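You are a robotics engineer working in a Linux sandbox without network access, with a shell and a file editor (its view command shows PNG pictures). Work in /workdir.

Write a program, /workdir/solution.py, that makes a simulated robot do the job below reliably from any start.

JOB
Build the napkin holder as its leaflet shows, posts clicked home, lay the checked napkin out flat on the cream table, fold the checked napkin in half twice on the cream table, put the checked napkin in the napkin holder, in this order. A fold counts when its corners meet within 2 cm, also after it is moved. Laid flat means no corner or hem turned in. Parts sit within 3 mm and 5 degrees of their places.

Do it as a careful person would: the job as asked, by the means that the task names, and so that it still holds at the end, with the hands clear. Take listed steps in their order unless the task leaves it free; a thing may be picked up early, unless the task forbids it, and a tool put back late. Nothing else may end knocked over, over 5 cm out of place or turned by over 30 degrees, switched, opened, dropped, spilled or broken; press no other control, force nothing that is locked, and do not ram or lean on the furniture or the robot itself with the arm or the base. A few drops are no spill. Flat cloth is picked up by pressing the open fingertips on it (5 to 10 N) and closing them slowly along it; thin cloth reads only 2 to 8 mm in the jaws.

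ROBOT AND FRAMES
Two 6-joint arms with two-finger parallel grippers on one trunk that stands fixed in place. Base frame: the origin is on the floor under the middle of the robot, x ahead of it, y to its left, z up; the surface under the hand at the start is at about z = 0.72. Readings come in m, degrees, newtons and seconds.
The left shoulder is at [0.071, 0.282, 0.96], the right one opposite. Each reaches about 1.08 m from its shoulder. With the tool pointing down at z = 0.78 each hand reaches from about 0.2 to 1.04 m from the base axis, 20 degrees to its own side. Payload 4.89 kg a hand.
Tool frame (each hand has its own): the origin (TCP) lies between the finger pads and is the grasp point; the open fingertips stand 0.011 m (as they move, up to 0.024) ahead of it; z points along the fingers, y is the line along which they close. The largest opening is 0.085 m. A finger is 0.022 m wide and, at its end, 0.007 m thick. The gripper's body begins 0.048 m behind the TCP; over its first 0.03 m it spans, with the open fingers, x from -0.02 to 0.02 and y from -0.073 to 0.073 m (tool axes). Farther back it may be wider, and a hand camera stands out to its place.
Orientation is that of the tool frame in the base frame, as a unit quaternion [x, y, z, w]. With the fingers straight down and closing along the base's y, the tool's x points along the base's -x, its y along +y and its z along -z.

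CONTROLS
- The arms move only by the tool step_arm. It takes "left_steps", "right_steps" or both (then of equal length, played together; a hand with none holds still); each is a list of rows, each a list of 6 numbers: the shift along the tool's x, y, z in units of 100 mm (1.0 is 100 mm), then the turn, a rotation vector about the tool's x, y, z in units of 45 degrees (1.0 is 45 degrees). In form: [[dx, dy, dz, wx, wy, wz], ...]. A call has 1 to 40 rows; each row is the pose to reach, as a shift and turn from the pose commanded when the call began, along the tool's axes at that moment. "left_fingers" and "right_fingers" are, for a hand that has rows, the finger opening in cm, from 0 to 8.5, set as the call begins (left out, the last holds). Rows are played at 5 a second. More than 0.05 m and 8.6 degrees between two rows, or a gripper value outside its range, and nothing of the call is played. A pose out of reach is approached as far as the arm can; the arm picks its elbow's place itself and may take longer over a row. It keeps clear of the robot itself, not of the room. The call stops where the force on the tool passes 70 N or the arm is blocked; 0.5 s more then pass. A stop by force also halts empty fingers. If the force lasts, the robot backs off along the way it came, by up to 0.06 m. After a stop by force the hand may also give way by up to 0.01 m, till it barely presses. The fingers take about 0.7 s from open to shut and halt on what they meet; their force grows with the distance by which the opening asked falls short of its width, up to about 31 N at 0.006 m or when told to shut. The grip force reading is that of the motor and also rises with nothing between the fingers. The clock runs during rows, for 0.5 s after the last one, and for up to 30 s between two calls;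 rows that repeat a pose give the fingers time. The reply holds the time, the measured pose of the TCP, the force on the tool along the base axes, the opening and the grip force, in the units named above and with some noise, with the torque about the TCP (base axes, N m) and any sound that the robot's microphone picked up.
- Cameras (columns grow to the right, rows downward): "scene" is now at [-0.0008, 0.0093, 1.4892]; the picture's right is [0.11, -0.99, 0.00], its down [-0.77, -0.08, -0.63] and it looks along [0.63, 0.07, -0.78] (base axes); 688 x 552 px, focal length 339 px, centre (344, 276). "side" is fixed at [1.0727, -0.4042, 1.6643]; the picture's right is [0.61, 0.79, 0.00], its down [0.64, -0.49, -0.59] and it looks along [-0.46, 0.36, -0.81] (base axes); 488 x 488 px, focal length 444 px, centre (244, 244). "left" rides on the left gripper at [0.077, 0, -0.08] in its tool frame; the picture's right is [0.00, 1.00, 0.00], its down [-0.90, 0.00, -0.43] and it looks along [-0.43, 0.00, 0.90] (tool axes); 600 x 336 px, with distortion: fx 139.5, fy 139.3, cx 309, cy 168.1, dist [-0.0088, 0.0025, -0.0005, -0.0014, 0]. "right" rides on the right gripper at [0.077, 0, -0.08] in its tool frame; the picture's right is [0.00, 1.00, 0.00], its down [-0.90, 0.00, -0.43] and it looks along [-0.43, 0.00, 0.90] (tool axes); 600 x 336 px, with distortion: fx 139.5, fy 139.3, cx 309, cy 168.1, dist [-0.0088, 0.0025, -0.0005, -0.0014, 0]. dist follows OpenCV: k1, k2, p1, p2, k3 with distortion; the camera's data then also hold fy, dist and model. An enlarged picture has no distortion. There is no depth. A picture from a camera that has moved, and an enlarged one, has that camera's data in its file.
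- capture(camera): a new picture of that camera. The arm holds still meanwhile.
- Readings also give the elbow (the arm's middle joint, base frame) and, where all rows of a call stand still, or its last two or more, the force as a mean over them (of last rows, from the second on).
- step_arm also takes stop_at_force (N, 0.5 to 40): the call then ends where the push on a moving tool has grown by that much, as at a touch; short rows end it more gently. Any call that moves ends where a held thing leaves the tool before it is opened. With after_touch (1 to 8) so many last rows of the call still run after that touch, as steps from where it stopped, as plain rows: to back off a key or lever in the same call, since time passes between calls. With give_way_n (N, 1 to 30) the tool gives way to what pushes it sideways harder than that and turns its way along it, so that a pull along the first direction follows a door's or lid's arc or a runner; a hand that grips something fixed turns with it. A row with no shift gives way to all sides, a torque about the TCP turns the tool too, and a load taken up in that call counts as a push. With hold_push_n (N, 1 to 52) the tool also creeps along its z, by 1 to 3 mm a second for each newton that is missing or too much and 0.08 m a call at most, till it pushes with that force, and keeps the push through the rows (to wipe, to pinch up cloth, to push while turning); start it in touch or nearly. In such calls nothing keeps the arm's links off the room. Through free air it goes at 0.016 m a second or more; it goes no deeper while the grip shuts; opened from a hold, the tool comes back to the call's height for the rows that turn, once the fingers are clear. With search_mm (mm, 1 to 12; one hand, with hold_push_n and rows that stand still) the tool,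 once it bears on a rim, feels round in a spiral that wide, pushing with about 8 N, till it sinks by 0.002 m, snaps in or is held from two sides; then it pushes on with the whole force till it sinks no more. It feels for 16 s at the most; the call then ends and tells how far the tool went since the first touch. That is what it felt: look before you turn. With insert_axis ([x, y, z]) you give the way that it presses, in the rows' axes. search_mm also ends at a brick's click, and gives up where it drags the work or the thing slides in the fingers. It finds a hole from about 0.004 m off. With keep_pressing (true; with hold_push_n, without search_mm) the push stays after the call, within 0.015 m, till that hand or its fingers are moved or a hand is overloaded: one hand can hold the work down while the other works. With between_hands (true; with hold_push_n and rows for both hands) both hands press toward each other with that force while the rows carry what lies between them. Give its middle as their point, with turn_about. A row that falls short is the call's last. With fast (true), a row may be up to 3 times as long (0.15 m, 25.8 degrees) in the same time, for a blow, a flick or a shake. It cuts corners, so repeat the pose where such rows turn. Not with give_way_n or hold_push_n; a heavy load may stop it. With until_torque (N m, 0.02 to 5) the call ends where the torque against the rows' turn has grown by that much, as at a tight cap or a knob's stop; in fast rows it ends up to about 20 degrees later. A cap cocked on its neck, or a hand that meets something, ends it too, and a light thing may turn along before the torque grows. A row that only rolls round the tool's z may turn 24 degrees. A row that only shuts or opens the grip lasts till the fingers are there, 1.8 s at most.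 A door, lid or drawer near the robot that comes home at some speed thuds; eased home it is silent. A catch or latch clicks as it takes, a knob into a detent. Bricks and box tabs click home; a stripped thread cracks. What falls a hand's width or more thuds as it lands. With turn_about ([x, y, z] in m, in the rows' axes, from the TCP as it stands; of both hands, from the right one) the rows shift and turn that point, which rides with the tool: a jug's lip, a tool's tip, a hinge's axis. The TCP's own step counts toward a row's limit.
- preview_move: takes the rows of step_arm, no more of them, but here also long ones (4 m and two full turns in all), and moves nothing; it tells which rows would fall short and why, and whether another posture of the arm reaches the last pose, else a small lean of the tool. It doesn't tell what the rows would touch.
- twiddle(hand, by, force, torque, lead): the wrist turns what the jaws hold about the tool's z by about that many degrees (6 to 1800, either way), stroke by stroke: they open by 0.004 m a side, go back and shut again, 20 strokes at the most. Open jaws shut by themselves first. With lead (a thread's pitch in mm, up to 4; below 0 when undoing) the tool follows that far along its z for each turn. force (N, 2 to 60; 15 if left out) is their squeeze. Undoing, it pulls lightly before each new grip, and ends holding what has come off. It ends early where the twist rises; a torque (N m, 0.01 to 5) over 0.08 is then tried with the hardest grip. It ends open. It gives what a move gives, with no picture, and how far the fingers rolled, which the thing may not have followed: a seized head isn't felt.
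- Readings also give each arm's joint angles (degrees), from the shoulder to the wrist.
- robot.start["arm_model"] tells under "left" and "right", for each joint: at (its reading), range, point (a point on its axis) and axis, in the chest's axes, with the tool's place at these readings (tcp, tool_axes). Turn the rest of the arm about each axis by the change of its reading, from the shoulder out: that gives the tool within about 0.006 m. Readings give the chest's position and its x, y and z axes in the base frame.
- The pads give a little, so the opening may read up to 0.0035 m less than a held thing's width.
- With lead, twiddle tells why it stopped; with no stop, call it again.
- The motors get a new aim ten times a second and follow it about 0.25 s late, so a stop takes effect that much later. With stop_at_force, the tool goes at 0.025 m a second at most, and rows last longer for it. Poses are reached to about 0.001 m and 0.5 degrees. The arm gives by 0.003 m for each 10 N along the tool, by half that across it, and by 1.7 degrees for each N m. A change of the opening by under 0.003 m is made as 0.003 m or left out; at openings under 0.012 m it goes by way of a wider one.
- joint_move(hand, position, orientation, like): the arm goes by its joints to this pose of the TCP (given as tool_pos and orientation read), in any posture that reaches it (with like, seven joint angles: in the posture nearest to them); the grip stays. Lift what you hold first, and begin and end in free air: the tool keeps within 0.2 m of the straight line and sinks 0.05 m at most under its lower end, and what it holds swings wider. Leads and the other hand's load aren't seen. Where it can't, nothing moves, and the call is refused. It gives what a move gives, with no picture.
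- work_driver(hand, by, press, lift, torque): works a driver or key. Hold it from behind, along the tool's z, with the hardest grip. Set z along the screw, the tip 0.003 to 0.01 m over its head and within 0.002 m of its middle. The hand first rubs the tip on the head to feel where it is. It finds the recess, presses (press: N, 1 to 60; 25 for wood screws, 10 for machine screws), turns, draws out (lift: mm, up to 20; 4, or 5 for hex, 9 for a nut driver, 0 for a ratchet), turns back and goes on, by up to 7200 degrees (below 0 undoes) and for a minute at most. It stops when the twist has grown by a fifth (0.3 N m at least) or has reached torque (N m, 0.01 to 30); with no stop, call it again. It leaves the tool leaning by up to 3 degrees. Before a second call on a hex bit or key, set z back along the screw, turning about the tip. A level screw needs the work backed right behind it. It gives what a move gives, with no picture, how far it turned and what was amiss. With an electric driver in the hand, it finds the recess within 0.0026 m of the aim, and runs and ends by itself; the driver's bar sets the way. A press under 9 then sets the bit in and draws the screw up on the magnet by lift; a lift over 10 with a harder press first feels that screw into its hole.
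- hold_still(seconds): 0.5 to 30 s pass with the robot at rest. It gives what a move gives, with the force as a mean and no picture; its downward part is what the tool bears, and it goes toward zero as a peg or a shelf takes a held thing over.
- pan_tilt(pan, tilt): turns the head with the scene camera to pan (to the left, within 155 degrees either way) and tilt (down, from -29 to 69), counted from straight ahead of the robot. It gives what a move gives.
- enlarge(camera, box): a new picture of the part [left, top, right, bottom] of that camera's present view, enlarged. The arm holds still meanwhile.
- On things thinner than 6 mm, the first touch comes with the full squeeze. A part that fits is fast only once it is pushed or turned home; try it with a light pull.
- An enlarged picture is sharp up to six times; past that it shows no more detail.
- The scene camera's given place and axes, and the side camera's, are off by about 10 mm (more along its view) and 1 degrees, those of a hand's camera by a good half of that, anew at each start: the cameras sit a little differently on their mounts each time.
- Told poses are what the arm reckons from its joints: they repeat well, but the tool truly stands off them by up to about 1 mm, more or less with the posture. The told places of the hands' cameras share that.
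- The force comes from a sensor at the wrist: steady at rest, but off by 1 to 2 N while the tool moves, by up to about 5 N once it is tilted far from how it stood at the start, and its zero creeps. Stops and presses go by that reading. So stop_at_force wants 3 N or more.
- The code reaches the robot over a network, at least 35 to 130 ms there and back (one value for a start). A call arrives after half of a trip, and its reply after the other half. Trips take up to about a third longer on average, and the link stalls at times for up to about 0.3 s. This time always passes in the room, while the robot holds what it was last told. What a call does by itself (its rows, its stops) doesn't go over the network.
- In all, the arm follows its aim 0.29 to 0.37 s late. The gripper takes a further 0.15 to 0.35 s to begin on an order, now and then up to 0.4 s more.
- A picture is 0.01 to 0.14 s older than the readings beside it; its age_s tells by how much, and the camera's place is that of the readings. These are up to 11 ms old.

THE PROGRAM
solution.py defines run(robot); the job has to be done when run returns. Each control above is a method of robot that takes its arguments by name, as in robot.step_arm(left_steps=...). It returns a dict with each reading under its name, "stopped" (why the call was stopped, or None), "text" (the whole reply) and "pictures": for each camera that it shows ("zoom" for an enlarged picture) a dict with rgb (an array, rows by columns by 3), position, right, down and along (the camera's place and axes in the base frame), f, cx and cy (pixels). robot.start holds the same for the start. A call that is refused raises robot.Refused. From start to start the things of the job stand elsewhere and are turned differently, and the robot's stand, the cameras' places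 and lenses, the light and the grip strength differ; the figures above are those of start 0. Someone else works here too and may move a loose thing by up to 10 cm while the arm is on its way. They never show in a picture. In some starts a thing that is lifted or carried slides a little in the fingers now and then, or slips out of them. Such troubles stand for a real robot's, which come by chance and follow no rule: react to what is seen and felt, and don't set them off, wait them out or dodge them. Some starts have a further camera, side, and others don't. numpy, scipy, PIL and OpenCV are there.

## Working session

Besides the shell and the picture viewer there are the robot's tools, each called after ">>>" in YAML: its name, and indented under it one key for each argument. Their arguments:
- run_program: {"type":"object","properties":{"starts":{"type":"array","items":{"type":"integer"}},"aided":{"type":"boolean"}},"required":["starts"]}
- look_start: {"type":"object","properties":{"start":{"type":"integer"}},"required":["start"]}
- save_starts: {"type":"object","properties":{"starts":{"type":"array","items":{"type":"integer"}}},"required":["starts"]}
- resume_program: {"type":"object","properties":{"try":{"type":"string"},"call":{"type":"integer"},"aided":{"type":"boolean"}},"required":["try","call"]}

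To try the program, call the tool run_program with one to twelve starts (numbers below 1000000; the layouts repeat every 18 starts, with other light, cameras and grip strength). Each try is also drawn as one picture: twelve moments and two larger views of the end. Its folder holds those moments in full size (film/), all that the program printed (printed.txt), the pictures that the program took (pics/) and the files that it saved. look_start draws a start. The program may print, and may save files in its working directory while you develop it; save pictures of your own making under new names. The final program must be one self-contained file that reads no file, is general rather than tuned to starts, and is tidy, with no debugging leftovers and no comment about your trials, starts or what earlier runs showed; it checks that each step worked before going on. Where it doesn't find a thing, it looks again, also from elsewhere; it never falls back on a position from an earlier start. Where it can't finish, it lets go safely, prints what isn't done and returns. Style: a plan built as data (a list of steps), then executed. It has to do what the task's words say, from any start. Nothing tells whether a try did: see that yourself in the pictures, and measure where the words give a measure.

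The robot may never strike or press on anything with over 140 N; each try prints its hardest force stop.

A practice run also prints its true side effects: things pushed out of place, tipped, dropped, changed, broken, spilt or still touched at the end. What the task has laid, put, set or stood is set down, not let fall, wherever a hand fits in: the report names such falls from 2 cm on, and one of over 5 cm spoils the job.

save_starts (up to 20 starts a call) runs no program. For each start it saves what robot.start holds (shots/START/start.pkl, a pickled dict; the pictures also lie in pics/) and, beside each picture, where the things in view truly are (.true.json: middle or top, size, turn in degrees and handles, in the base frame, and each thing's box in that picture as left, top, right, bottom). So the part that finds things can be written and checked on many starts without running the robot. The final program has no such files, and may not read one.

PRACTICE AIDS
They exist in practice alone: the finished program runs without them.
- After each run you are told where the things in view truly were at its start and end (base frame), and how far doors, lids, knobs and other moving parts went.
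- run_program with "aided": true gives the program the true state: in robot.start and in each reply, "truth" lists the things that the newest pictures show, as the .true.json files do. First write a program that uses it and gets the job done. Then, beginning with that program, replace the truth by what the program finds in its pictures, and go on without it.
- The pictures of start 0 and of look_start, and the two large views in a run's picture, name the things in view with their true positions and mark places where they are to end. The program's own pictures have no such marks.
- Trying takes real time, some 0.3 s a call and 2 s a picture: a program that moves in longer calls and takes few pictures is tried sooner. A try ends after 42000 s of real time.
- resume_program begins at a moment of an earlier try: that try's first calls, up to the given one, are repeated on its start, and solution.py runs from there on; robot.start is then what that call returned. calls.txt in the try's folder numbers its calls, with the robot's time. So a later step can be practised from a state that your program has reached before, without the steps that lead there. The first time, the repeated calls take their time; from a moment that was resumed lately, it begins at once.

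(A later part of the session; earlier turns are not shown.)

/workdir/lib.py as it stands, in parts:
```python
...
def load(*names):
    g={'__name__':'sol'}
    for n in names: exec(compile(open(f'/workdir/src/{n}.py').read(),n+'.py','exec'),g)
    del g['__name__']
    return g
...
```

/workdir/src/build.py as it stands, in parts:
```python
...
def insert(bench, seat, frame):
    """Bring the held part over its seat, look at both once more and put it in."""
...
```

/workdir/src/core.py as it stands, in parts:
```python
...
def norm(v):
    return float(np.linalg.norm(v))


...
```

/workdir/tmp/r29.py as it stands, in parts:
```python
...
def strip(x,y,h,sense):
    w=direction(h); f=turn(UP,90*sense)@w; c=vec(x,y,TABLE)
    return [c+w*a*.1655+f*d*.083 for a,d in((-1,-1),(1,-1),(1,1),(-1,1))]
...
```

```bash
cd /workdir; cat > rs.py <<'E'
"""round statistics: rs.py RUN [v]"""
import sys,re,glob,collections,numpy as np
def rounds(d):
    out=[]; cur=None; last=None; stage=''
    for l in open(d+'/log.txt'):
        if l.startswith('#'): real=int(re.search(r'real=(\d+)',l)[1]); continue
        l=l[6:].strip()
        if l.startswith('STEP'): stage=l; cur=None
        m=re.match(r'plan (cone|tri|sq) (\S+) (\S+) (flip)? ?(scrape)? ?(\w+) push (\d+) spin (\S+) way (\S+) run (\S+)',l)
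        if m: cur=dict(shape=m[1],flip=bool(m[4]),scrape=bool(m[5]),holds=m[6],push=int(m[7]),spin=int(m[8]),way=int(m[9]),run=float(m[10]),before=last,after=[],trouble=None,real=real,dir=d); out.append(cur)
        m=re.match(r'cloth (\d+) #(\d+) a=(\S+) box=(\S+)( gap=(\S+))?',l)
        if m:
            last=dict(n=int(m[1]),call=int(m[2]),a=float(m[3]),gap=float(m[6]) if m[6] else None,line=l)
            if cur: cur['after'].append(last)
        if l.startswith('pinch') and cur: cur['pinch']=[x[0] for x in eval(l[6:])]
        if l.startswith('span') and cur: cur['span']=[float(x) for x in l.split()[1:]]
        if l.startswith('TROUBLE') and cur and not cur['after']: cur['trouble']=l[8:]
    return out
if __name__=='__main__':
    A=[]
    for d in sorted(glob.glob(f'runs/{sys.argv[1]}_*')):
        R=rounds(d); A+=R
        if len(sys.argv)>2: print(d[-2:],' '.join((r['shape'][0] if r['shape']!='sq' else ('F' if r['flip'] else '')+r['holds']+('' if r['scrape'] else '~'))+('!' if r['trouble'] else '')+(f":{100*r['after'][0]['a']:.0f}"+(f">{100*r['after'][-1]['a']:.0f}/{1000*(r['after'][-1]['gap'] or 0):.0f}" if len(r['after'])>1 else '') if r['after'] and not r['trouble'] else '') for r in R))
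    G=collections.defaultdict(list)
    for r in A:
        if r['shape']=='sq' and r['before']:
            b=r['before']['a']; G[('tri' if b<.62 else '<.8' if b<.8 else '<.93' if b<.93 else 'good','flip' if r['flip'] else '',''.join(sorted(r['holds'])),'scr' if r['scrape'] else '')].append(r)
    for k,v in sorted(G.items()):
        ok=[r for r in v if not r['trouble'] and r['after']]
        print(k,len(v),'fail',len(v)-len(ok),'after',sorted(round(100*r['after'][0]['a']) for r in ok),'bestgap',sorted(round(1000*min(a['gap'] or 1 for a in r['after'])) for r in ok))
E
python3 rs.py 062 v
```

```text
84 c:48 t:46 bd~:84>83/54 Fbb~:61 bb:87>89/46 Fbb:82>97/27 bb:98>97/14 Fbb! Fbb:81>91/31 dd~:92>98/21 Fbb:82>87/54 bb~:86>85/66 Fbb~:74 dd! dd! bb:79 bb:90>93/35 Fbb:90>95/32 dd~! dd~:96>96/12 Fbb:81>87/39 dd~
85 c:32 c:32 t:60 Fbb:80 Fbb:84>85/56 Fbb:80 bb:77 bb! c:47 t:51>51/0 Fbd:81>82/69 Fbb:81>84/54 Fbb:83>89/37 Fbb:80>83/58 bb:76 bb:88>99/11 Fbb:82>85/52 Fbb:84>84/54 Fbb:79 Fbb:82>86/45 bb:84>86/45 t:42 c:28 c:29 c:39 c:43 t:42 Fdb:31>32/0 c:29 t!
86 c:37 t:47 db~! db~! db~:80 dd:99>98/9 Fbb:85>87/38 bb:94>98/10 Fbb:80 dd! bb:78 dd! bb! bb! bb! bb:70 bb:87>87/40 Fbb:81>83/58 dd~:98>99/16 Fbb~! Fbb~:91>81/83 dd! dd:98>95/16 Fbb:85>99/12 bb:94>94/34 Fbb~:83>86/53 dd! dd! bb:85>90/60 Fbb!
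87 c:41 t:51 Fbd! Fbd! Fbd! Fbd! Fbd! Fbd! Fbd! c:26 c:38 db:70 bd:81>89/50 bb:88>40/0 c:39 t:46 Fbd:78 Fbb:85>88/55 Fbb:84>87/51 dd~:85>91/38 Fbb:86>86/43 Fbb:84>87/52 Fbb:86>88/64 Fbb:86>84/38 dd~:87>90/36 Fbb:87>90/36 bb:84>87/48 Fbb
88 c:40 t:49 t:48 bd~! db~! bd~:91>99/13
89 c:25 c:48 t:49 db~:64 db~:68 t:46 c:21 c:39 t:47 db~:71 bb:81>95/14 Fbb:82>91/35 bb~! t:39 c:47 t:45 bd~:83>84/45 Fbb~:84>99/9 bb!
90 c:40 t:53 db~:47 c:32 t:45 db~:49 bd~:48 bd~:46 c:31 t:29 t:37 c:25 c:30 t:30 t:28 c:24 c:34 t:37 t:35 c:31 c:39 t:38 bd~:40 c:33 t:34 t:29 c:24 t:29 t:29 c! t:30 t:28 c:24 t:30 t:28 c:23 t:27 t:28 c
91 c:30 t:51 db~:81>84/55 Fbb~:64 c:37 t:48 db~:44 bd~!
92 c:43 t:48 Fbd:82>79/78 dd:85>88/55 Fbb~:87>97/15 dd! dd:101>101/7 c:25>25/0 c:34 c:44 t:46 Fbd:79 Fbb:80>84/60 Fbb:80>90/29 dd~:90>91/37 Fbb:82>82/61 Fbb:82>90/30 Fbb:75 Fbb:69 c:41 t:44 Fbd:76 Fbb! Fbb
93 c:41 t:49 bd~! bd~:90>88/36 Fbb:83>77/84 bb~:84>85/59 Fbb~:72 dd:99>98/25 Fbb:85>92/29 dd~! bb~:98>101/8 c:23>23/0 c:35 c:39 t:48 bd~! bd~! bd~:79 bb:78 db:77 bb:72 t:48 c:35 c:40 c:53 t:51 t:53 db~! c
94 c:43 t:50 bd~! db~:83>87/48 Fbb~:86>92/38 dd~! bb~! c:25 c:34 t:44 bd~:45 bd~:44 c:27 c:26 c:31 t:46 t:43 c:28 t:42 db~:47 bd~:49 c:23 c:32 t:40 db~:44 bd~:42 c:27 c:27 c:23 c! t:40 db~:43 db~:44 c:31 t:38 t
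95 c:33 t:50 bd~:69 dd:95>94/27 Fbb:84>83/51 dd~! Fbb~:87>91/28 bb:93>98/10 Fbb:81>84/61 dd~:95>88/38 Fbb~:84>66/135 t:64 c:46 t:44 bd~:45 bd:41 c:37 t:35 t:32 c:48 t:56 bd~! bd~:78 bb~:83>86/65 Fbb:72 bb~:74 bb:89>96/14 Fbb
('<.8', '', 'bb', '') 3 fail 0 after [74, 83, 84] bestgap [50, 51, 62]
('<.8', '', 'bb', 'scr') 16 fail 4 after [70, 72, 77, 78, 78, 79, 81, 85, 87, 88, 89, 90] bestgap [8, 11, 14, 14, 35, 51, 51, 68, 69, 71, 73, 82]
('<.8', '', 'bd', '') 1 fail 0 after [68] bestgap [68]
('<.8', '', 'bd', 'scr') 2 fail 0 after [77, 81] bestgap [50, 53]
('<.8', '', 'dd', 'scr') 10 fail 5 after [85, 95, 98, 99, 99] bestgap [6, 16, 20, 22, 55]
('<.8', 'flip', 'bb', 'scr') 7 fail 2 after [69, 80, 82, 84, 85] bestgap [38, 45, 55, 60, 78]
('<.93', '', 'bb', '') 4 fail 2 after [86, 98] bestgap [5, 40]
('<.93', '', 'bb', 'scr') 6 fail 0 after [76, 84, 84, 88, 93, 94] bestgap [8, 10, 18, 42, 45, 78]
('<.93', '', 'dd', '') 10 fail 4 after [85, 87, 90, 92, 95, 98] bestgap [15, 16, 27, 36, 37, 38]
('<.93', '', 'dd', 'scr') 2 fail 2 after [] bestgap []
('<.93', 'flip', 'bb', '') 9 fail 0 after [61, 64, 72, 74, 84, 84, 86, 87, 87] bestgap [6, 9, 12, 30, 67, 72, 89, 92, 152]
('<.93', 'flip', 'bb', 'scr') 23 fail 2 after [72, 75, 79, 80, 80, 80, 81, 81, 82, 82, 82, 83, 83, 84, 84, 84, 86, 86, 86, 87, 90] bestgap [15, 27, 29, 30, 36, 36, 37, 43, 49, 51, 52, 53, 57, 58, 58, 61, 65, 69, 72, 82, 85]
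('good', '', 'bb', 'scr') 3 fail 1 after [94, 98] bestgap [14, 16]
('good', '', 'dd', '') 2 fail 1 after [96] bestgap [12]
('good', '', 'dd', 'scr') 2 fail 1 after [101] bestgap [6]
('good', 'flip', 'bb', '') 3 fail 1 after [83, 91] bestgap [29, 53]
('good', 'flip', 'bb', 'scr') 13 fail 2 after [80, 81, 81, 81, 82, 82, 82, 84, 85, 85, 85] bestgap [12, 16, 29, 31, 38, 39, 51, 52, 54, 59, 62]
('tri', '', 'bb', 'scr') 1 fail 0 after [87] bestgap [46]
('tri', '', 'bd', '') 38 fail 11 after [40, 42, 43, 44, 44, 44, 44, 45, 45, 46, 47, 47, 48, 49, 49, 64, 69, 71, 78, 79, 80, 81, 83, 83, 84, 90, 91] bestgap [13, 29, 35, 42, 45, 45, 46, 48, 62, 72, 82, 118, 1000, 1000, 1000, 1000, 1000, 1000, 1000, 1000, 1000, 1000, 1000, 1000, 1000, 1000, 1000]
('tri', '', 'bd', 'scr') 2 fail 0 after [41, 70] bestgap [67, 1000]
('tri', 'flip', 'bb', 'scr') 1 fail 0 after [80] bestgap [84]
('tri', 'flip', 'bd', 'scr') 13 fail 7 after [31, 76, 78, 79, 81, 82] bestgap [64, 66, 86, 90, 92, 1000]
```

```bash
cd /workdir; cat mont.py; ./mont.py out 6 0.55 $(ls runs/062_start90/c*.jpg | head -24)
```

```text
#!/usr/bin/env python3
"""mont.py out cols scale files..."""
import sys,cv2,numpy as np,os
out,cols,sc=sys.argv[1],int(sys.argv[2]),float(sys.argv[3])
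ims=[]
for f in sys.argv[4:]:
    i=cv2.imread(f); i=cv2.resize(i,None,fx=sc,fy=sc,interpolation=cv2.INTER_AREA)
    cv2.putText(i,os.path.basename(f)[:-4],(3,14),0,0.45,(0,0,255),1); ims.append(i)
W=max(i.shape[1] for i in ims); rows=[]
for k in range(0,len(ims),cols):
    g=ims[k:k+cols]; H=max(i.shape[0] for i in g); r=np.zeros((H,W*cols,3),np.uint8)
    for j,i in enumerate(g): r[:i.shape[0],j*W:j*W+i.shape[1]]=i
    rows.append(r)
cv2.imwrite('/workdir/tmp/'+out+'.png',np.vstack(rows))
```

View /workdir/tmp/out.png

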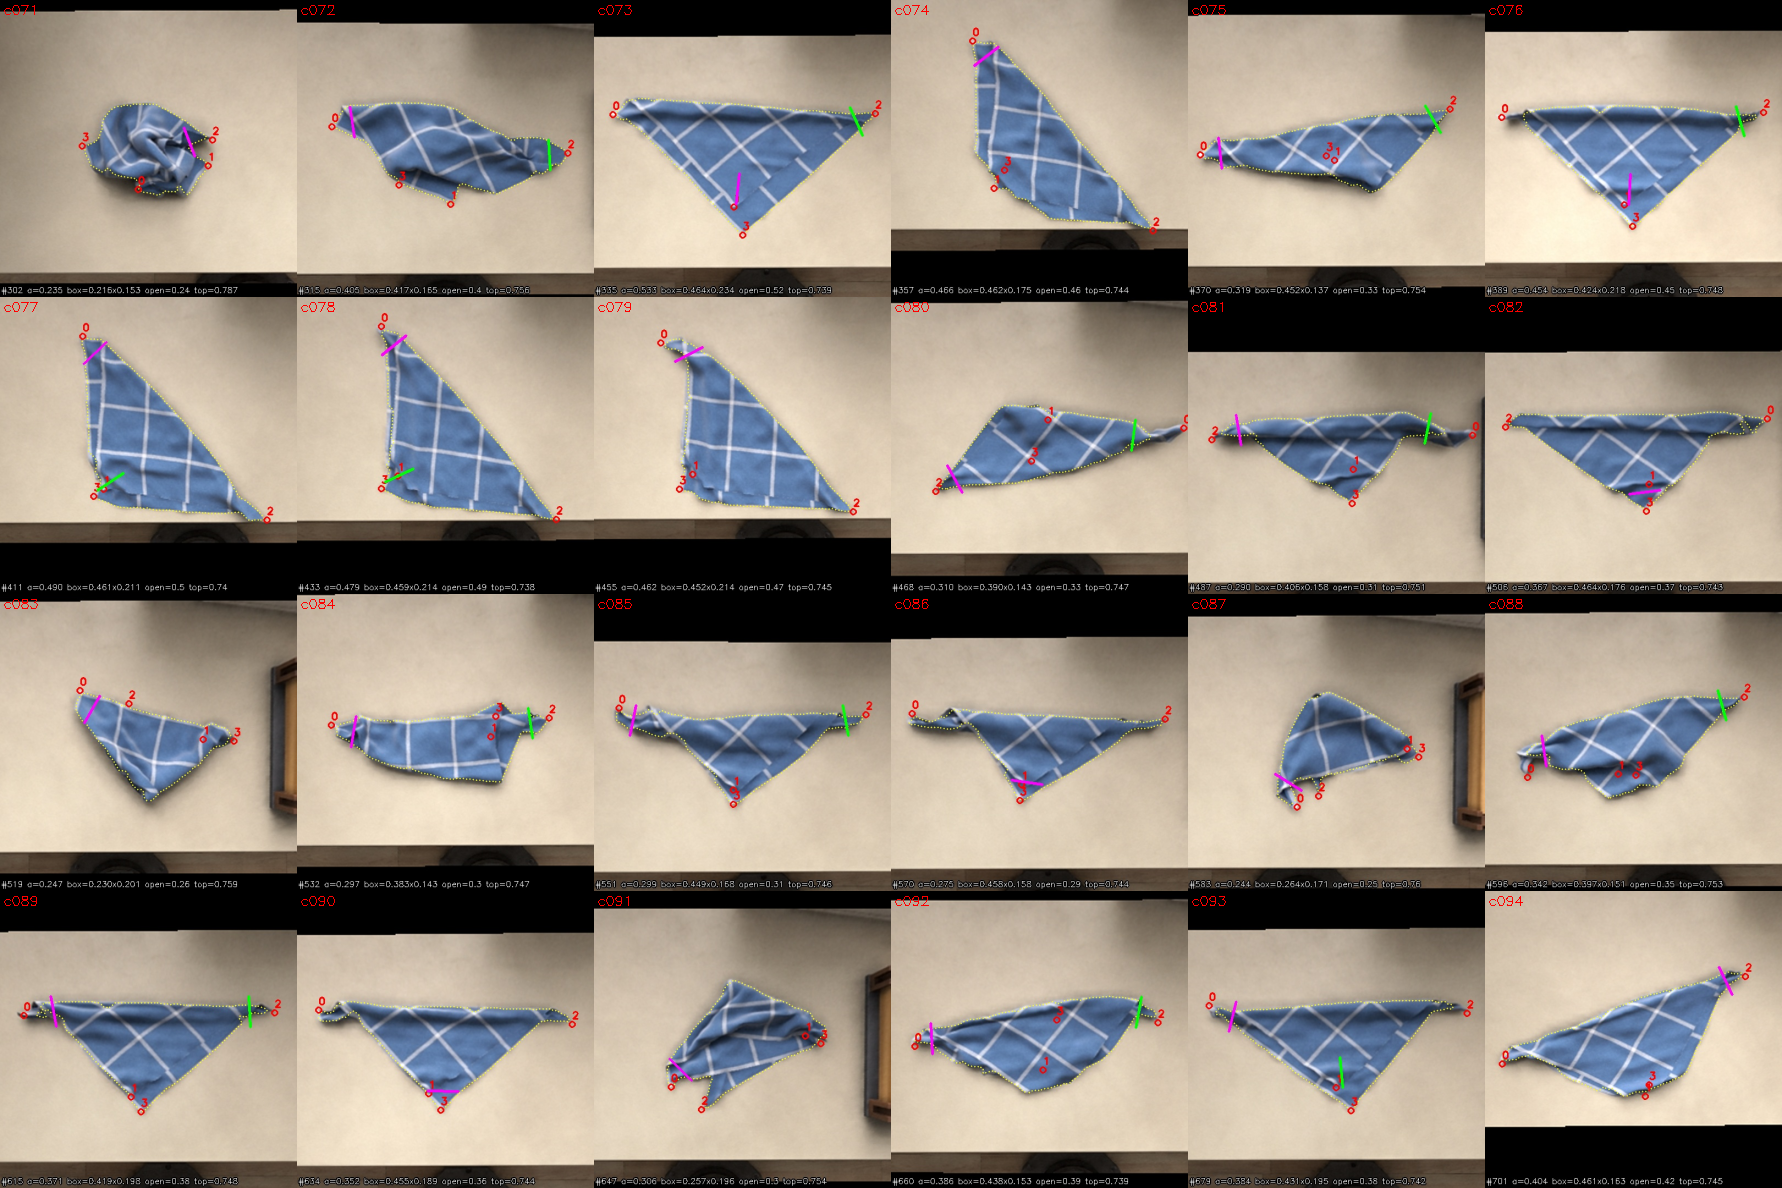

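```bash
cd /workdir; python3 - <<'E'
import glob,re,os
from rs import rounds
L=[]
for d in sorted(glob.glob('runs/062_*')):
    for r in rounds(d):
        if r['shape']=='sq' and r['before']['a']<.62 and 'd' in r['holds']:
            k=r['holds'].index('d'); dd=eval(re.search(r'd=(\[.*?\])',r['before']['line'])[1]); z=re.search(r'z=(\[.*?\])',r['before']['line'])[1]
            print(d[-2:],r['before']['n'],'F' if r['flip'] else ' ',r['holds'],'push',r['push'],'apexgap',min(dd[4:]),z,'o',r.get('pinch',[None]*2)[k],r.get('pinch',[None]*2)[1-k],r.get('span'),r['trouble'] or (r['after'] and r['after'][0]['a']))
E
ls runs/062_start90 | grep -E "^s" | head -40
```

```text
84 78   bd push 3 apexgap 18 [1, 2, 1, 37] o 0.0017 0.0019 [0.245, 0.284] 0.842
85 82 F bd push 3 apexgap 23 [1, 2, 1, 3] o 0.0021 0.0027 [0.23, 0.257] 0.811
85 112 F db push 3 apexgap 28 [7, 1, 3, 4] o 0.0023 0.0023 [0.235, 0.269] 0.312
86 67   db push 3 apexgap 4 [2, 15, 1, 1] o 0.0 0.002 None the fingers did not catch the cloth
86 68   db push 6 apexgap 5 [2, 11, 1, 1] o 0.0 0.002 None the fingers did not catch the cloth
86 69   db push 6 apexgap 5 [2, 9, 1, 1] o 0.0015 0.002 [0.233, 0.27] 0.796
87 84 F bd push 3 apexgap 49 [3, 14, 2, 6] o 0.0 0.0021 None the fingers did not catch the cloth
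87 85 F bd push 6 apexgap 46 [3, 10, 2, 7] o 0.0 0.0021 None the fingers did not catch the cloth
87 86 F bd push 6 apexgap 43 [2, 13, 2, 7] o 0.0 0.0021 None the fingers did not catch the cloth
87 87 F bd push 6 apexgap 38 [1, 13, 2, 6] o 0.0 0.0015 None the fingers did not catch the cloth
87 88 F bd push 6 apexgap 42 [1, 6, 2, 6] o 0.0 0.0021 None the fingers did not catch the cloth
87 89 F bd push 6 apexgap 42 [1, 4, 3, 6] o 0.0 0.0021 None the fingers did not catch the cloth
87 90 F bd push 6 apexgap 43 [1, 5, 3, 6] o 0.0 0.0021 None the fingers did not catch the cloth
87 93   db push 3 apexgap 111 [1, 18, 1, 6] o 0.0015 0.0021 [0.218, 0.276] 0.697
87 101 F bd push 3 apexgap 52 [2, 2, 1, 1] o 0.0015 0.0021 [0.226, 0.287] 0.779
88 76   bd push 3 apexgap 28 [9, 14, 1, 1] o 0.0 0.0022 None the fingers did not catch the cloth
88 77   db push 6 apexgap 29 [6, 15, 1, 1] o 0.0 0.0083 None the fingers did not catch the cloth
88 78   bd push 6 apexgap 32 [6, 13, 1, 1] o 0.0022 0.0022 [0.227, 0.265] 0.906
89 84   db push 3 apexgap 51 [8, 6, 1, 2] o 0.002 0.0029 [0.209, 0.229] 0.64
89 90   db push 3 apexgap 42 [4, 13, 20, 8] o 0.0016 0.0088 [0.226, 0.281] 0.712
89 106   bd push 3 apexgap 14 [2, 12, 2, 1] o 0.0016 0.0029 [0.236, 0.278] 0.827
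90 73   db push 3 apexgap 54 [7, 5, 9, 1] o 0.0025 0.0019 [0.224, 0.258] 0.466
90 76   db push 3 apexgap 42 [19, 4, 4, 9] o 0.0025 0.0025 [0.212, 0.244] 0.49
90 77   bd push 3 apexgap 23 [10, 8, 1, 4] o 0.0028 0.0025 [0.215, 0.246] 0.479
90 78   bd push 3 apexgap 38 [16, 2, 3, 5] o 0.0031 0.0025 [0.217, 0.24] 0.462
90 93   bd push 3 apexgap 50 [13, 2, 12, 5] o 0.0025 0.0025 [0.2, 0.233] 0.404
91 74   db push 3 apexgap 45 [2, 1, 1, 10] o 0.0016 0.0021 [0.233, 0.278] 0.813
91 79   db push 3 apexgap 15 [12, 1, 9, 11] o 0.0029 0.0029 [0.228, 0.255] 0.443
91 80   bd push 3 apexgap 14 [11, 1, 5, 2] o 0.0029 0.0029 [0.182, 0.223] the napkin does not come flat
92 74 F bd push 3 apexgap 45 [1, 12, 2, 39] o 0.0016 0.0021 [0.241, 0.27] 0.821
92 100 F bd push 3 apexgap 73 [18, 1, 5, 12] o 0.0016 0.0028 [0.234, 0.269] 0.793
92 117 F bd push 3 apexgap 59 [1, 10, 21, 12] o 0.0021 0.0023 [0.223, 0.254] 0.76
93 75   bd push 3 apexgap 22 [1, 17, 1, 1] o 0.0 0.0023 None the fingers did not catch the cloth
93 76   bd push 6 apexgap 20 [1, 17, 1, 1] o 0.002 0.0023 [0.238, 0.287] 0.904
93 109   bd push 3 apexgap 121 [1, 7, 1, 5] o 0.0 0.0023 None the fingers did not catch the cloth
93 110   bd push 6 apexgap 122 [1, 4, 1, 4] o 0.0 0.0023 None the fingers did not catch the cloth
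93 111   bd push 6 apexgap 123 [1, 3, 1, 4] o 0.0016 0.002 [0.224, 0.262] 0.792
93 121   db push 3 apexgap 61 [1, 7, 1, 1] o 0.0008 0.0086 None the cloth has slipped from the fingers
94 72   bd push 3 apexgap 43 [1, 1, 1, 1] o 0.0 0.0029 None the fingers did not catch the cloth
94 73   db push 6 apexgap 45 [4, 2, 2, 2] o 0.0008 0.0025 [0.226, 0.273] 0.83
94 84   bd push 3 apexgap 15 [2, 11, 6, 9] o 0.0025 0.0025 [0.237, 0.266] 0.447
94 85   bd push 3 apexgap 19 [5, 1, 8, 1] o 0.0029 0.0029 [0.226, 0.253] 0.44
94 93   db push 3 apexgap 40 [10, 1, 7, 21] o 0.0025 0.0025 [0.215, 0.248] 0.473
94 94   bd push 3 apexgap 59 [13, 2, 8, 1] o 0.0032 0.0032 [0.219, 0.246] 0.494
94 98   db push 3 apexgap 40 [3, 2, 1, 7] o 0.0025 0.0029 [0.212, 0.246] 0.44
94 99   bd push 3 apexgap 39 [14, 4, 10, 2] o 0.0025 0.0032 [0.221, 0.244] 0.425
94 105   db push 3 apexgap 40 [3, 4, 5, 4] o 0.0029 0.0029 [0.216, 0.246] 0.426
94 106   db push 3 apexgap 45 [21, 5, 9, 5] o 0.0029 0.0029 [0.214, 0.24] 0.435
95 76   bd push 3 apexgap 91 [1, 1, 6, 12] o 0.002 0.0023 [0.215, 0.273] 0.686
95 101   bd push 3 apexgap 31 [9, 1, 12, 1] o 0.0029 0.0029 [0.227, 0.26] 0.448
95 102   bd push 3 apexgap 14 [10, 1, 19, 1] o 0.0029 0.002 [0.226, 0.257] 0.412
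95 108   bd push 3 apexgap 91 [2, 3, 1, 1] o 0.0 0.0081 None the fingers did not catch the cloth
95 109   bd push 6 apexgap 82 [4, 1, 0, 1] o 0.0017 0.0023 [0.24, 0.275] 0.779
s326s_hang.jpg
s328_hang.png
s346s_hang.jpg
s347_hang.png
s349l_laid.jpg
s350r_laid.jpg
s381s_hang.jpg
s382_hang.png
s400s_hang.jpg
s401_hang.png
s403l_laid.jpg
s404r_laid.jpg
s422s_hang.jpg
s423_hang.png
s425l_laid.jpg
s426r_laid.jpg
s444s_hang.jpg
s445_hang.png
s447l_laid.jpg
s448r_laid.jpg
s479s_hang.jpg
s480_hang.png
s498s_hang.jpg
s499_hang.png
s543s_hang.jpg
s544_hang.png
s562s_hang.jpg
s563_hang.png
s607s_hang.jpg
s608_hang.png
s626s_hang.jpg
s627_hang.png
s671s_hang.jpg
s672_hang.png
s690s_hang.jpg
s691_hang.png
s693l_laid.jpg
s694r_laid.jpg
s725s_hang.jpg
s726_hang.png
```

```bash
cd /workdir; cat > tmp/pc.py <<'E'
import glob,re,os,pickle,sys,collections,numpy as np
sys.path.insert(0,'/workdir')
class U(pickle.Unpickler):
    def find_class(s,m,n):
        try: return super().find_class(m,n)
        except Exception: return lambda *a:a
G=collections.defaultdict(list)
for d in sorted(glob.glob(f'runs/{sys.argv[1]}_*')):
    tools=None
    for l in open(d+'/log.txt'):
        if l.startswith('#'): continue
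        l=l[6:].strip()
        m=re.match(r'cloth (\d+) #\d+ a=(\S+)',l)
        if m: n=int(m[1]); a=float(m[2])
        if l.startswith('round'): tools=eval(l[6:])
        if l.startswith('fold'): tools=None
        m=re.match(r'plan (cone|tri|sq) (\S+) (\S+) (flip)? ?(scrape)? ?(\w+) push (\d+)',l)
        if m: shape,holds,push=m[1],m[6],int(m[7])
        if l.startswith('pinch') and tools:
            t=U(open(f'{d}/d{n:03d}_state.pk','rb')).load()['truth']
            if not t: continue
            c=np.array(t['own_corners'])
            for (h,p,yaw,tilt),kind,(o,g) in zip(tools,holds,eval(l[6:])):
                dist=np.linalg.norm(c[:,:2]-p,axis=1); k=dist.argmin()
                if shape=='sq': G[(kind,'tri' if a<.62 else 'sq',k%2 if dist[k]<.07 else -1, 'tilt' if tilt>10 else '')].append(round(o*1e4))
for k,v in sorted(G.items()): print(k,sorted(v))
E
python3 tmp/pc.py 062; cd runs/062_start90; ../../mont.py out 4 0.7 s326s_hang.jpg s328_hang.png s346s_hang.jpg s347_hang.png s349l_laid.jpg s350r_laid.jpg s400s_hang.jpg s401_hang.png
```

```text
('b', 'sq', np.int64(0), '') [0, 12, 19, 19, 19, 19, 19, 19, 19, 19, 19, 20, 20, 20, 20, 20, 20, 20, 20, 20, 20, 20, 20, 20, 20, 20, 20, 20, 20, 20, 20, 20, 20, 20, 21, 21, 21, 21, 21, 21, 21, 21, 21, 21, 21, 21, 21, 21, 21, 21, 21, 21, 21, 21, 21, 21, 21, 21, 21, 21, 23, 23, 23, 23, 23, 23, 23, 23, 23, 23, 23, 24, 24, 25, 25, 25, 25, 25, 25, 25, 25, 25, 29]
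('b', 'sq', np.int64(0), 'tilt') [21, 21, 23, 23]
('b', 'sq', np.int64(1), '') [0, 0, 0, 0, 0, 0, 7, 8, 8, 8, 8, 13, 13, 15, 15, 15, 15, 15, 15, 15, 16, 16, 16, 16, 16, 16, 16, 17, 17, 17, 17, 17, 17, 17, 17, 19, 19, 19, 19, 20, 20, 20, 20, 20, 20, 20, 20, 20, 20, 20, 20, 20, 20, 20, 21, 21, 21, 21, 21, 21, 21, 21, 21, 21, 21, 21, 21, 21, 23, 23, 23, 24, 27, 27, 29, 32, 55, 75, 81, 92, 99, 107]
('b', 'sq', np.int64(1), 'tilt') [15, 17, 21, 21, 23, 23, 23, 76]
('b', 'tri', np.int64(0), '') [19, 19, 20, 21, 23, 23, 25, 25, 25, 25, 25, 25, 29, 29, 29, 29, 29, 29, 29, 32, 32]
('b', 'tri', np.int64(1), '') [15, 17, 19, 20, 20, 20, 20, 21, 21, 21, 21, 21, 21, 21, 21, 21, 21, 22, 23, 23, 23, 23, 23, 23, 25, 27, 27, 28, 29, 29, 29, 81, 83, 86, 88]
('b', 'tri', np.int64(1), 'tilt') [22]
('d', 'sq', np.int64(0), '') [0, 0, 0, 0, 0, 0, 0, 0, 0, 0, 0, 12, 15, 16, 16, 16, 17, 17, 17, 17, 20, 20, 20, 20]
('d', 'sq', np.int64(0), 'tilt') [12, 15, 15, 15, 21]
('d', 'sq', np.int64(1), '') [15, 16, 16, 16, 17, 17, 17, 17, 19, 19, 19, 20, 20, 20, 20, 20, 20, 20, 20, 20, 20, 21, 21]
('d', 'sq', np.int64(1), 'tilt') [16, 21, 24]
('d', 'tri', np.int64(0), '') [0, 0, 0, 0, 0, 0, 0, 0, 0, 0, 0, 0, 0, 0, 0, 0, 8, 8, 15, 15, 15, 16, 16, 16, 16, 16, 16, 17, 17, 20, 20, 20, 21]
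('d', 'tri', np.int64(0), 'tilt') [22]
('d', 'tri', np.int64(1), '') [21, 23, 25, 25, 25, 25, 25, 25, 25, 28, 29, 29, 29, 29, 29, 31, 32]
('d', 'tri', np.int64(1), 'tilt') [29, 29]
```

View /workdir/tmp/out.png

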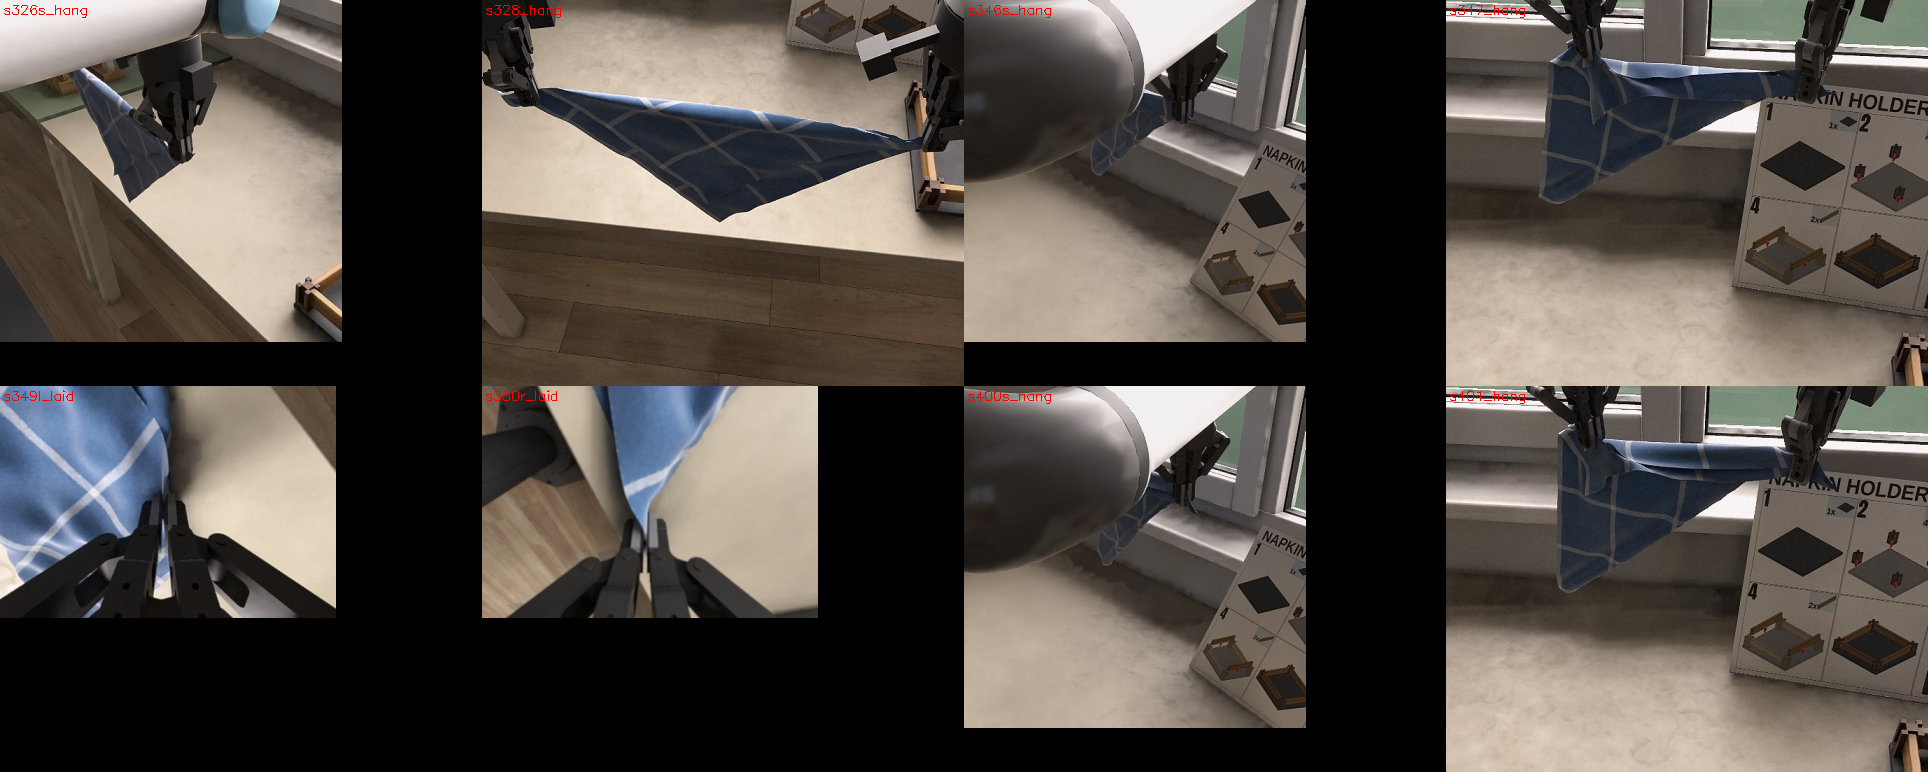

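```bash
cd /workdir; for s in 89 92 93; do echo == $s; grep ">> " runs/062_start$s/log.txt | grep -B1 -A42 -m1 "STEP fold the napkin in half" | grep -vE "unmoved|pic|crease \[" | cut -c7-200 | sed -n '1,/FINISHED/p'; done
```

```text
== 89
cloth 115 #1021 a=0.994 box=0.341x0.333 gap=0.008 open=0.96 top=0.736  d=[330, 316, 325, 330, 467, 453] z=[1, 12, 16, 10]
STEP fold the napkin in half 4173
fold [('l', [0.546, -0.09], -4, 0), ('r', [0.817, -0.098], -4, 0)]
plan 0.93 spin 2 way 90 push 6
pinch [(0.0023, 23.6), (0.002, 31.8)]
shut o 0.0023 [[857, 39, 1], [526, 39, 12], [516, -221, 16], [845, -232, 10]] d [331, 260, 329, 271, 429, 419] tool []
shut o 0.002 [[857, 39, 1], [526, 39, 12], [516, -221, 16], [845, -232, 10]] d [331, 260, 329, 271, 429, 419] tool []
span 0.272 0.279
hang o 0.0023 [[851, -88, 39], [522, -75, 52], [523, -113, 49], [849, -113, 45]] d [330, 38, 326, 26, 329, 329] tool []
down o 0.0023 [[852, -97, 5], [515, -98, 1], [520, -96, 18], [848, -95, 15]] d [337, 18, 328, 11, 332, 333] tool []
cloth 116 #1043 a=0.494 box=0.340x0.167 open=0.47 top=0.744  d=[337, 18, 328, 11, 332, 333] z=[5, 1, 18, 15]
cloth 117 #1062 a=0.502 box=0.339x0.168 open=0.48 top=0.741  d=[337, 18, 328, 11, 332, 333] z=[5, 1, 18, 15]
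STEP fold the napkin in half again 4391
variant firm 14
fold [('l', [0.68, 0.049], -89, 0), ('r', [0.683, -0.079], 91, 8)]
plan 0.61 spin -1 way 0 push 14
pinch [(0.0029, 29.1), (0.0029, 15.8)]
shut o 0.0029 [[828, -93, 5], [545, -98, 1], [551, -98, 18], [823, -91, 16]] d [283, 18, 272, 12, 277, 278] tool []
shut o 0.0029 [[828, -93, 5], [545, -98, 1], [551, -98, 18], [823, -91, 16]] d [283, 18, 272, 12, 277, 278] tool []
hang o 0.0029 [[701, -86, 26], [701, -92, 43], [661, -94, 49], [715, -90, 43]] d [18, 40, 54, 22, 47, 14] tool []
down o 0.0029 [[590, -46, 1], [603, -57, 1], [608, -59, 22], [608, -60, 1]] d [17, 22, 21, 23, 31, 6] tool []
cloth 118 #1083 a=0.270 box=0.180x0.173 open=0.26 top=0.747  d=[16, 22, 21, 22, 31, 6] z=[1, 1, 22, 1]
variant crease2 True
cloth 119 #1091 a=0.272 box=0.184x0.174 open=0.27 top=0.748  d=[19, 20, 20, 22, 33, 3] z=[1, 1, 20, 1]
STEP put the napkin in the holder 4558
holder [-0.0579  0.0622] 0.6 0.91
fold [('r', [0.763, 0.021], 90, 3)]
plan 0.14 spin 1 way 1 push 14
pinch [(0.002, 22.0)]
shut o 0.002 [[577, -47, 1], [593, -59, 1], [605, -62, 21], [594, -60, 1]] d [20, 24, 23, 21, 38, 1] tool []
hang o 0.002 [[531, -412, 0], [527, -414, 17], [550, -458, 36], [563, -412, 1]] d [18, 53, 59, 32, 61, 39] tool []
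in o 0.002 [[606, -431, 58], [608, -430, 44], [630, -479, 25], [606, -437, 32]] d [14, 57, 49, 27, 63, 14] tool []
cloth 121 #1111 a=0.263 box=0.178x0.177 open=0.26 top=0.778  d=[14, 55, 47, 27, 61, 14] z=[58, 44, 26, 32]
cloth 122 #1118 a=0.267 box=0.179x0.179 open=0.26 top=0.777  d=[14, 57, 50, 27, 63, 14] z=[57, 43, 26, 31]
FINISHED 4756
== 92
cloth 87 #668 a=1.011 box=0.341x0.337 gap=0.007 open=0.97 top=0.73  d=[330, 329, 329, 335, 461, 474] z=[7, 1, 1, 1]
STEP fold the napkin in half 2212
fold [('l', [0.767, 0.177], -88, 0), ('r', [0.783, -0.094], -88, 0)]
plan 1.38 spin -4 way 180 push 6
pinch [(0.0021, 26.7), (0.0021, 33.6)]
shut o 0.0021 [[650, -135, 7], [923, -122, 1], [901, 212, 1], [630, 200, 1]] d [273, 335, 271, 336, 428, 435] tool []
shut o 0.0021 [[650, -135, 7], [923, -122, 1], [901, 212, 1], [630, 200, 1]] d [273, 335, 271, 336, 428, 435] tool []
span 0.27 0.28
hang o 0.0021 [[792, -128, 47], [797, -129, 46], [777, 203, 42], [751, 198, 43]] d [5, 333, 26, 329, 331, 330] tool []
down o 0.0021 [[796, -80, 1], [802, -81, 2], [805, 251, 11], [796, 252, 13]] d [6, 332, 9, 332, 331, 333] tool []
cloth 88 #689 a=0.505 box=0.339x0.169 open=0.49 top=0.74  d=[6, 332, 9, 333, 332, 333] z=[1, 2, 11, 12]
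cloth 89 #705 a=0.498 box=0.335x0.175 open=0.48 top=0.737  d=[5, 331, 8, 331, 330, 332] z=[1, 3, 12, 12]
STEP fold the napkin in half again 2409
variant firm 14
fold [('l', [0.656, 0.09], -2, 28), ('r', [0.787, 0.085], -2, 0)]
plan 1.17 spin 2 way -90 push 14
pinch [(0.0028, 10.9), (0.0055, 6.9)]
shut o 0.0028 [[791, -55, 1], [795, -56, 2], [800, 221, 12], [794, 222, 12]] d [4, 277, 6, 277, 276, 278] tool []
shut o 0.0055 [[791, -55, 1], [795, -56, 2], [800, 221, 12], [794, 222, 12]] d [4, 277, 6, 277, 276, 278] tool []
hang o 0.0028 [[786, 74, 34], [792, 69, 39], [791, 115, 41], [752, 114, 14]] d [9, 46, 47, 56, 42, 65] tool []
down o 0.0028 [[744, 111, 2], [755, 98, 1], [752, 110, 2], [710, 129, 14]] d [17, 12, 48, 40, 8, 56] tool []
cloth 90 #726 a=0.270 box=0.193x0.173 open=0.27 top=0.752  d=[18, 12, 48, 40, 8, 57] z=[2, 1, 2, 14]
variant crease2 True
cloth 91 #734 a=0.272 box=0.192x0.175 open=0.27 top=0.751  d=[17, 8, 57, 39, 18, 55] z=[4, 1, 1, 14]
STEP put the napkin in the holder 2598
holder [0.4915 0.0362] -0.7 0.85
fold [('r', [0.691, -0.04], 7, 3)]
plan 0.03 spin -8 way -91 push 14
pinch [(0.0032, 11.2)]
shut o 0.0032 [[738, 121, 3], [749, 109, 1], [754, 116, 1], [705, 138, 14]] d [16, 9, 55, 39, 17, 54] tool []
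hang o 0.0032 [[807, -264, 41], [791, -270, 30], [807, -265, 43], [781, -253, 13]] d [20, 21, 41, 40, 2, 26] tool []
in o 0.0032 [[807, -334, 13], [794, -331, 13], [809, -336, 13], [779, -307, 26]] d [13, 16, 44, 41, 3, 31] tool []
cloth 93 #753 a=0.251 box=0.180x0.167 open=0.25 top=0.768  d=[13, 16, 44, 41, 4, 31] z=[13, 13, 13, 26]
cloth 94 #760 a=0.262 box=0.188x0.169 open=0.26 top=0.766  d=[13, 18, 46, 40, 6, 31] z=[14, 13, 13, 26]
FINISHED 2815
== 93
cloth 96 #763 a=1.015 box=0.337x0.336 gap=0.008 open=0.98 top=0.739  d=[333, 333, 324, 330, 475, 458] z=[5, 11, 6, 19]
STEP fold the napkin in half 2728
fold [('l', [0.81, 0.125], -3, 0), ('r', [0.54, 0.141], -3, 0)]
plan 0.72 spin 4 way -90 push 6
pinch [(0.002, 19.2), (0.002, 19.9)]
shut o 0.002 [[837, -16, 5], [503, 8, 11], [517, 281, 6], [841, 255, 19]] d [335, 273, 325, 271, 437, 419] tool []
shut o 0.002 [[837, -16, 5], [503, 8, 11], [517, 281, 6], [841, 255, 19]] d [335, 273, 325, 271, 437, 419] tool []
span 0.271 0.28
hang o 0.002 [[842, 109, 40], [511, 125, 42], [509, 149, 38], [829, 147, 46]] d [331, 24, 320, 41, 335, 319] tool []
down o 0.002 [[816, 119, 1], [480, 122, 1], [477, 122, 9], [798, 115, 24]] d [336, 9, 321, 29, 339, 319] tool []
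cloth 97 #785 a=0.518 box=0.341x0.169 open=0.52 top=0.744  d=[336, 8, 320, 29, 338, 319] z=[1, 1, 9, 24]
cloth 98 #802 a=0.519 box=0.341x0.168 open=0.52 top=0.744  d=[336, 8, 320, 29, 338, 319] z=[1, 1, 9, 24]
STEP fold the napkin in half again 2907
variant firm 14
fold [('l', [0.644, 0.108], -90, 0), ('r', [0.644, -0.021], 90, 8)]
plan 0.6 spin 0 way 0 push 14
pinch [(0.0027, 29.9), (0.0027, 26.8)]
shut o 0.0027 [[789, 118, 1], [506, 125, 1], [506, 127, 9], [770, 115, 23]] d [283, 8, 265, 29, 283, 265] tool []
shut o 0.0027 [[789, 118, 1], [506, 125, 1], [506, 127, 9], [770, 115, 23]] d [283, 8, 265, 29, 283, 265] tool []
hang o 0.0027 [[639, 100, 27], [643, 128, 40], [624, 138, 46], [667, 110, 52]] d [31, 22, 52, 39, 45, 32] tool []
down o 0.0027 [[562, 101, 1], [568, 133, 1], [570, 138, 6], [602, 113, 1]] d [33, 7, 41, 42, 38, 39] tool []
cloth 99 #823 a=0.276 box=0.185x0.183 open=0.27 top=0.738  d=[33, 6, 42, 42, 37, 40] z=[1, 1, 6, 1]
variant crease2 True
cloth 100 #830 a=0.276 box=0.187x0.182 open=0.28 top=0.736  d=[33, 8, 44, 45, 38, 43] z=[1, 1, 6, 1]
STEP put the napkin in the holder 3082
holder [-0.2312 -0.1303] 0.4 0.9
fold [('r', [0.718, 0.031], 85, 3)]
plan 0.14 spin 5 way 0 push 14
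pinch [(0.0031, 6.9)]
shut o 0.0031 [[558, 105, 2], [564, 134, 1], [569, 139, 6], [603, 115, 1]] d [30, 9, 42, 46, 36, 43] tool []
hang o 0.0027 [[500, -363, 2], [513, -360, 1], [501, -334, 7], [553, -344, 20]] d [13, 29, 55, 59, 29, 47] tool []
in o 0.0027 [[555, -358, 29], [555, -340, 33], [557, -324, 26], [558, -339, 14]] d [18, 18, 19, 24, 34, 19] tool []
cloth 102 #850 a=0.247 box=0.173x0.163 open=0.24 top=0.768  d=[18, 17, 19, 24, 34, 18] z=[29, 33, 27, 15]
cloth 103 #857 a=0.251 box=0.178x0.162 open=0.25 top=0.757  d=[19, 18, 20, 24, 35, 18] z=[29, 32, 26, 14]
FINISHED 3316
```

```bash
cd /workdir/runs; ../mont.py out 5 0.72 062_start93/c09[6-9].jpg 062_start93/c103.jpg 062_start92/c08[7-9].jpg 062_start92/c090.jpg 062_start92/c094.jpg 062_start89/c11[5-8].jpg 062_start89/c122.jpg; cp ../tmp/out.png ../tmp/out1.png; ../mont.py out 8 0.66 $(for s in 93 92 89; do ls 062_start$s/s*_{shut,down,in}.jpg 062_start$s/s*[lr]_hang.jpg | sort -V | head -8; done)
```

```text
(no output)
```

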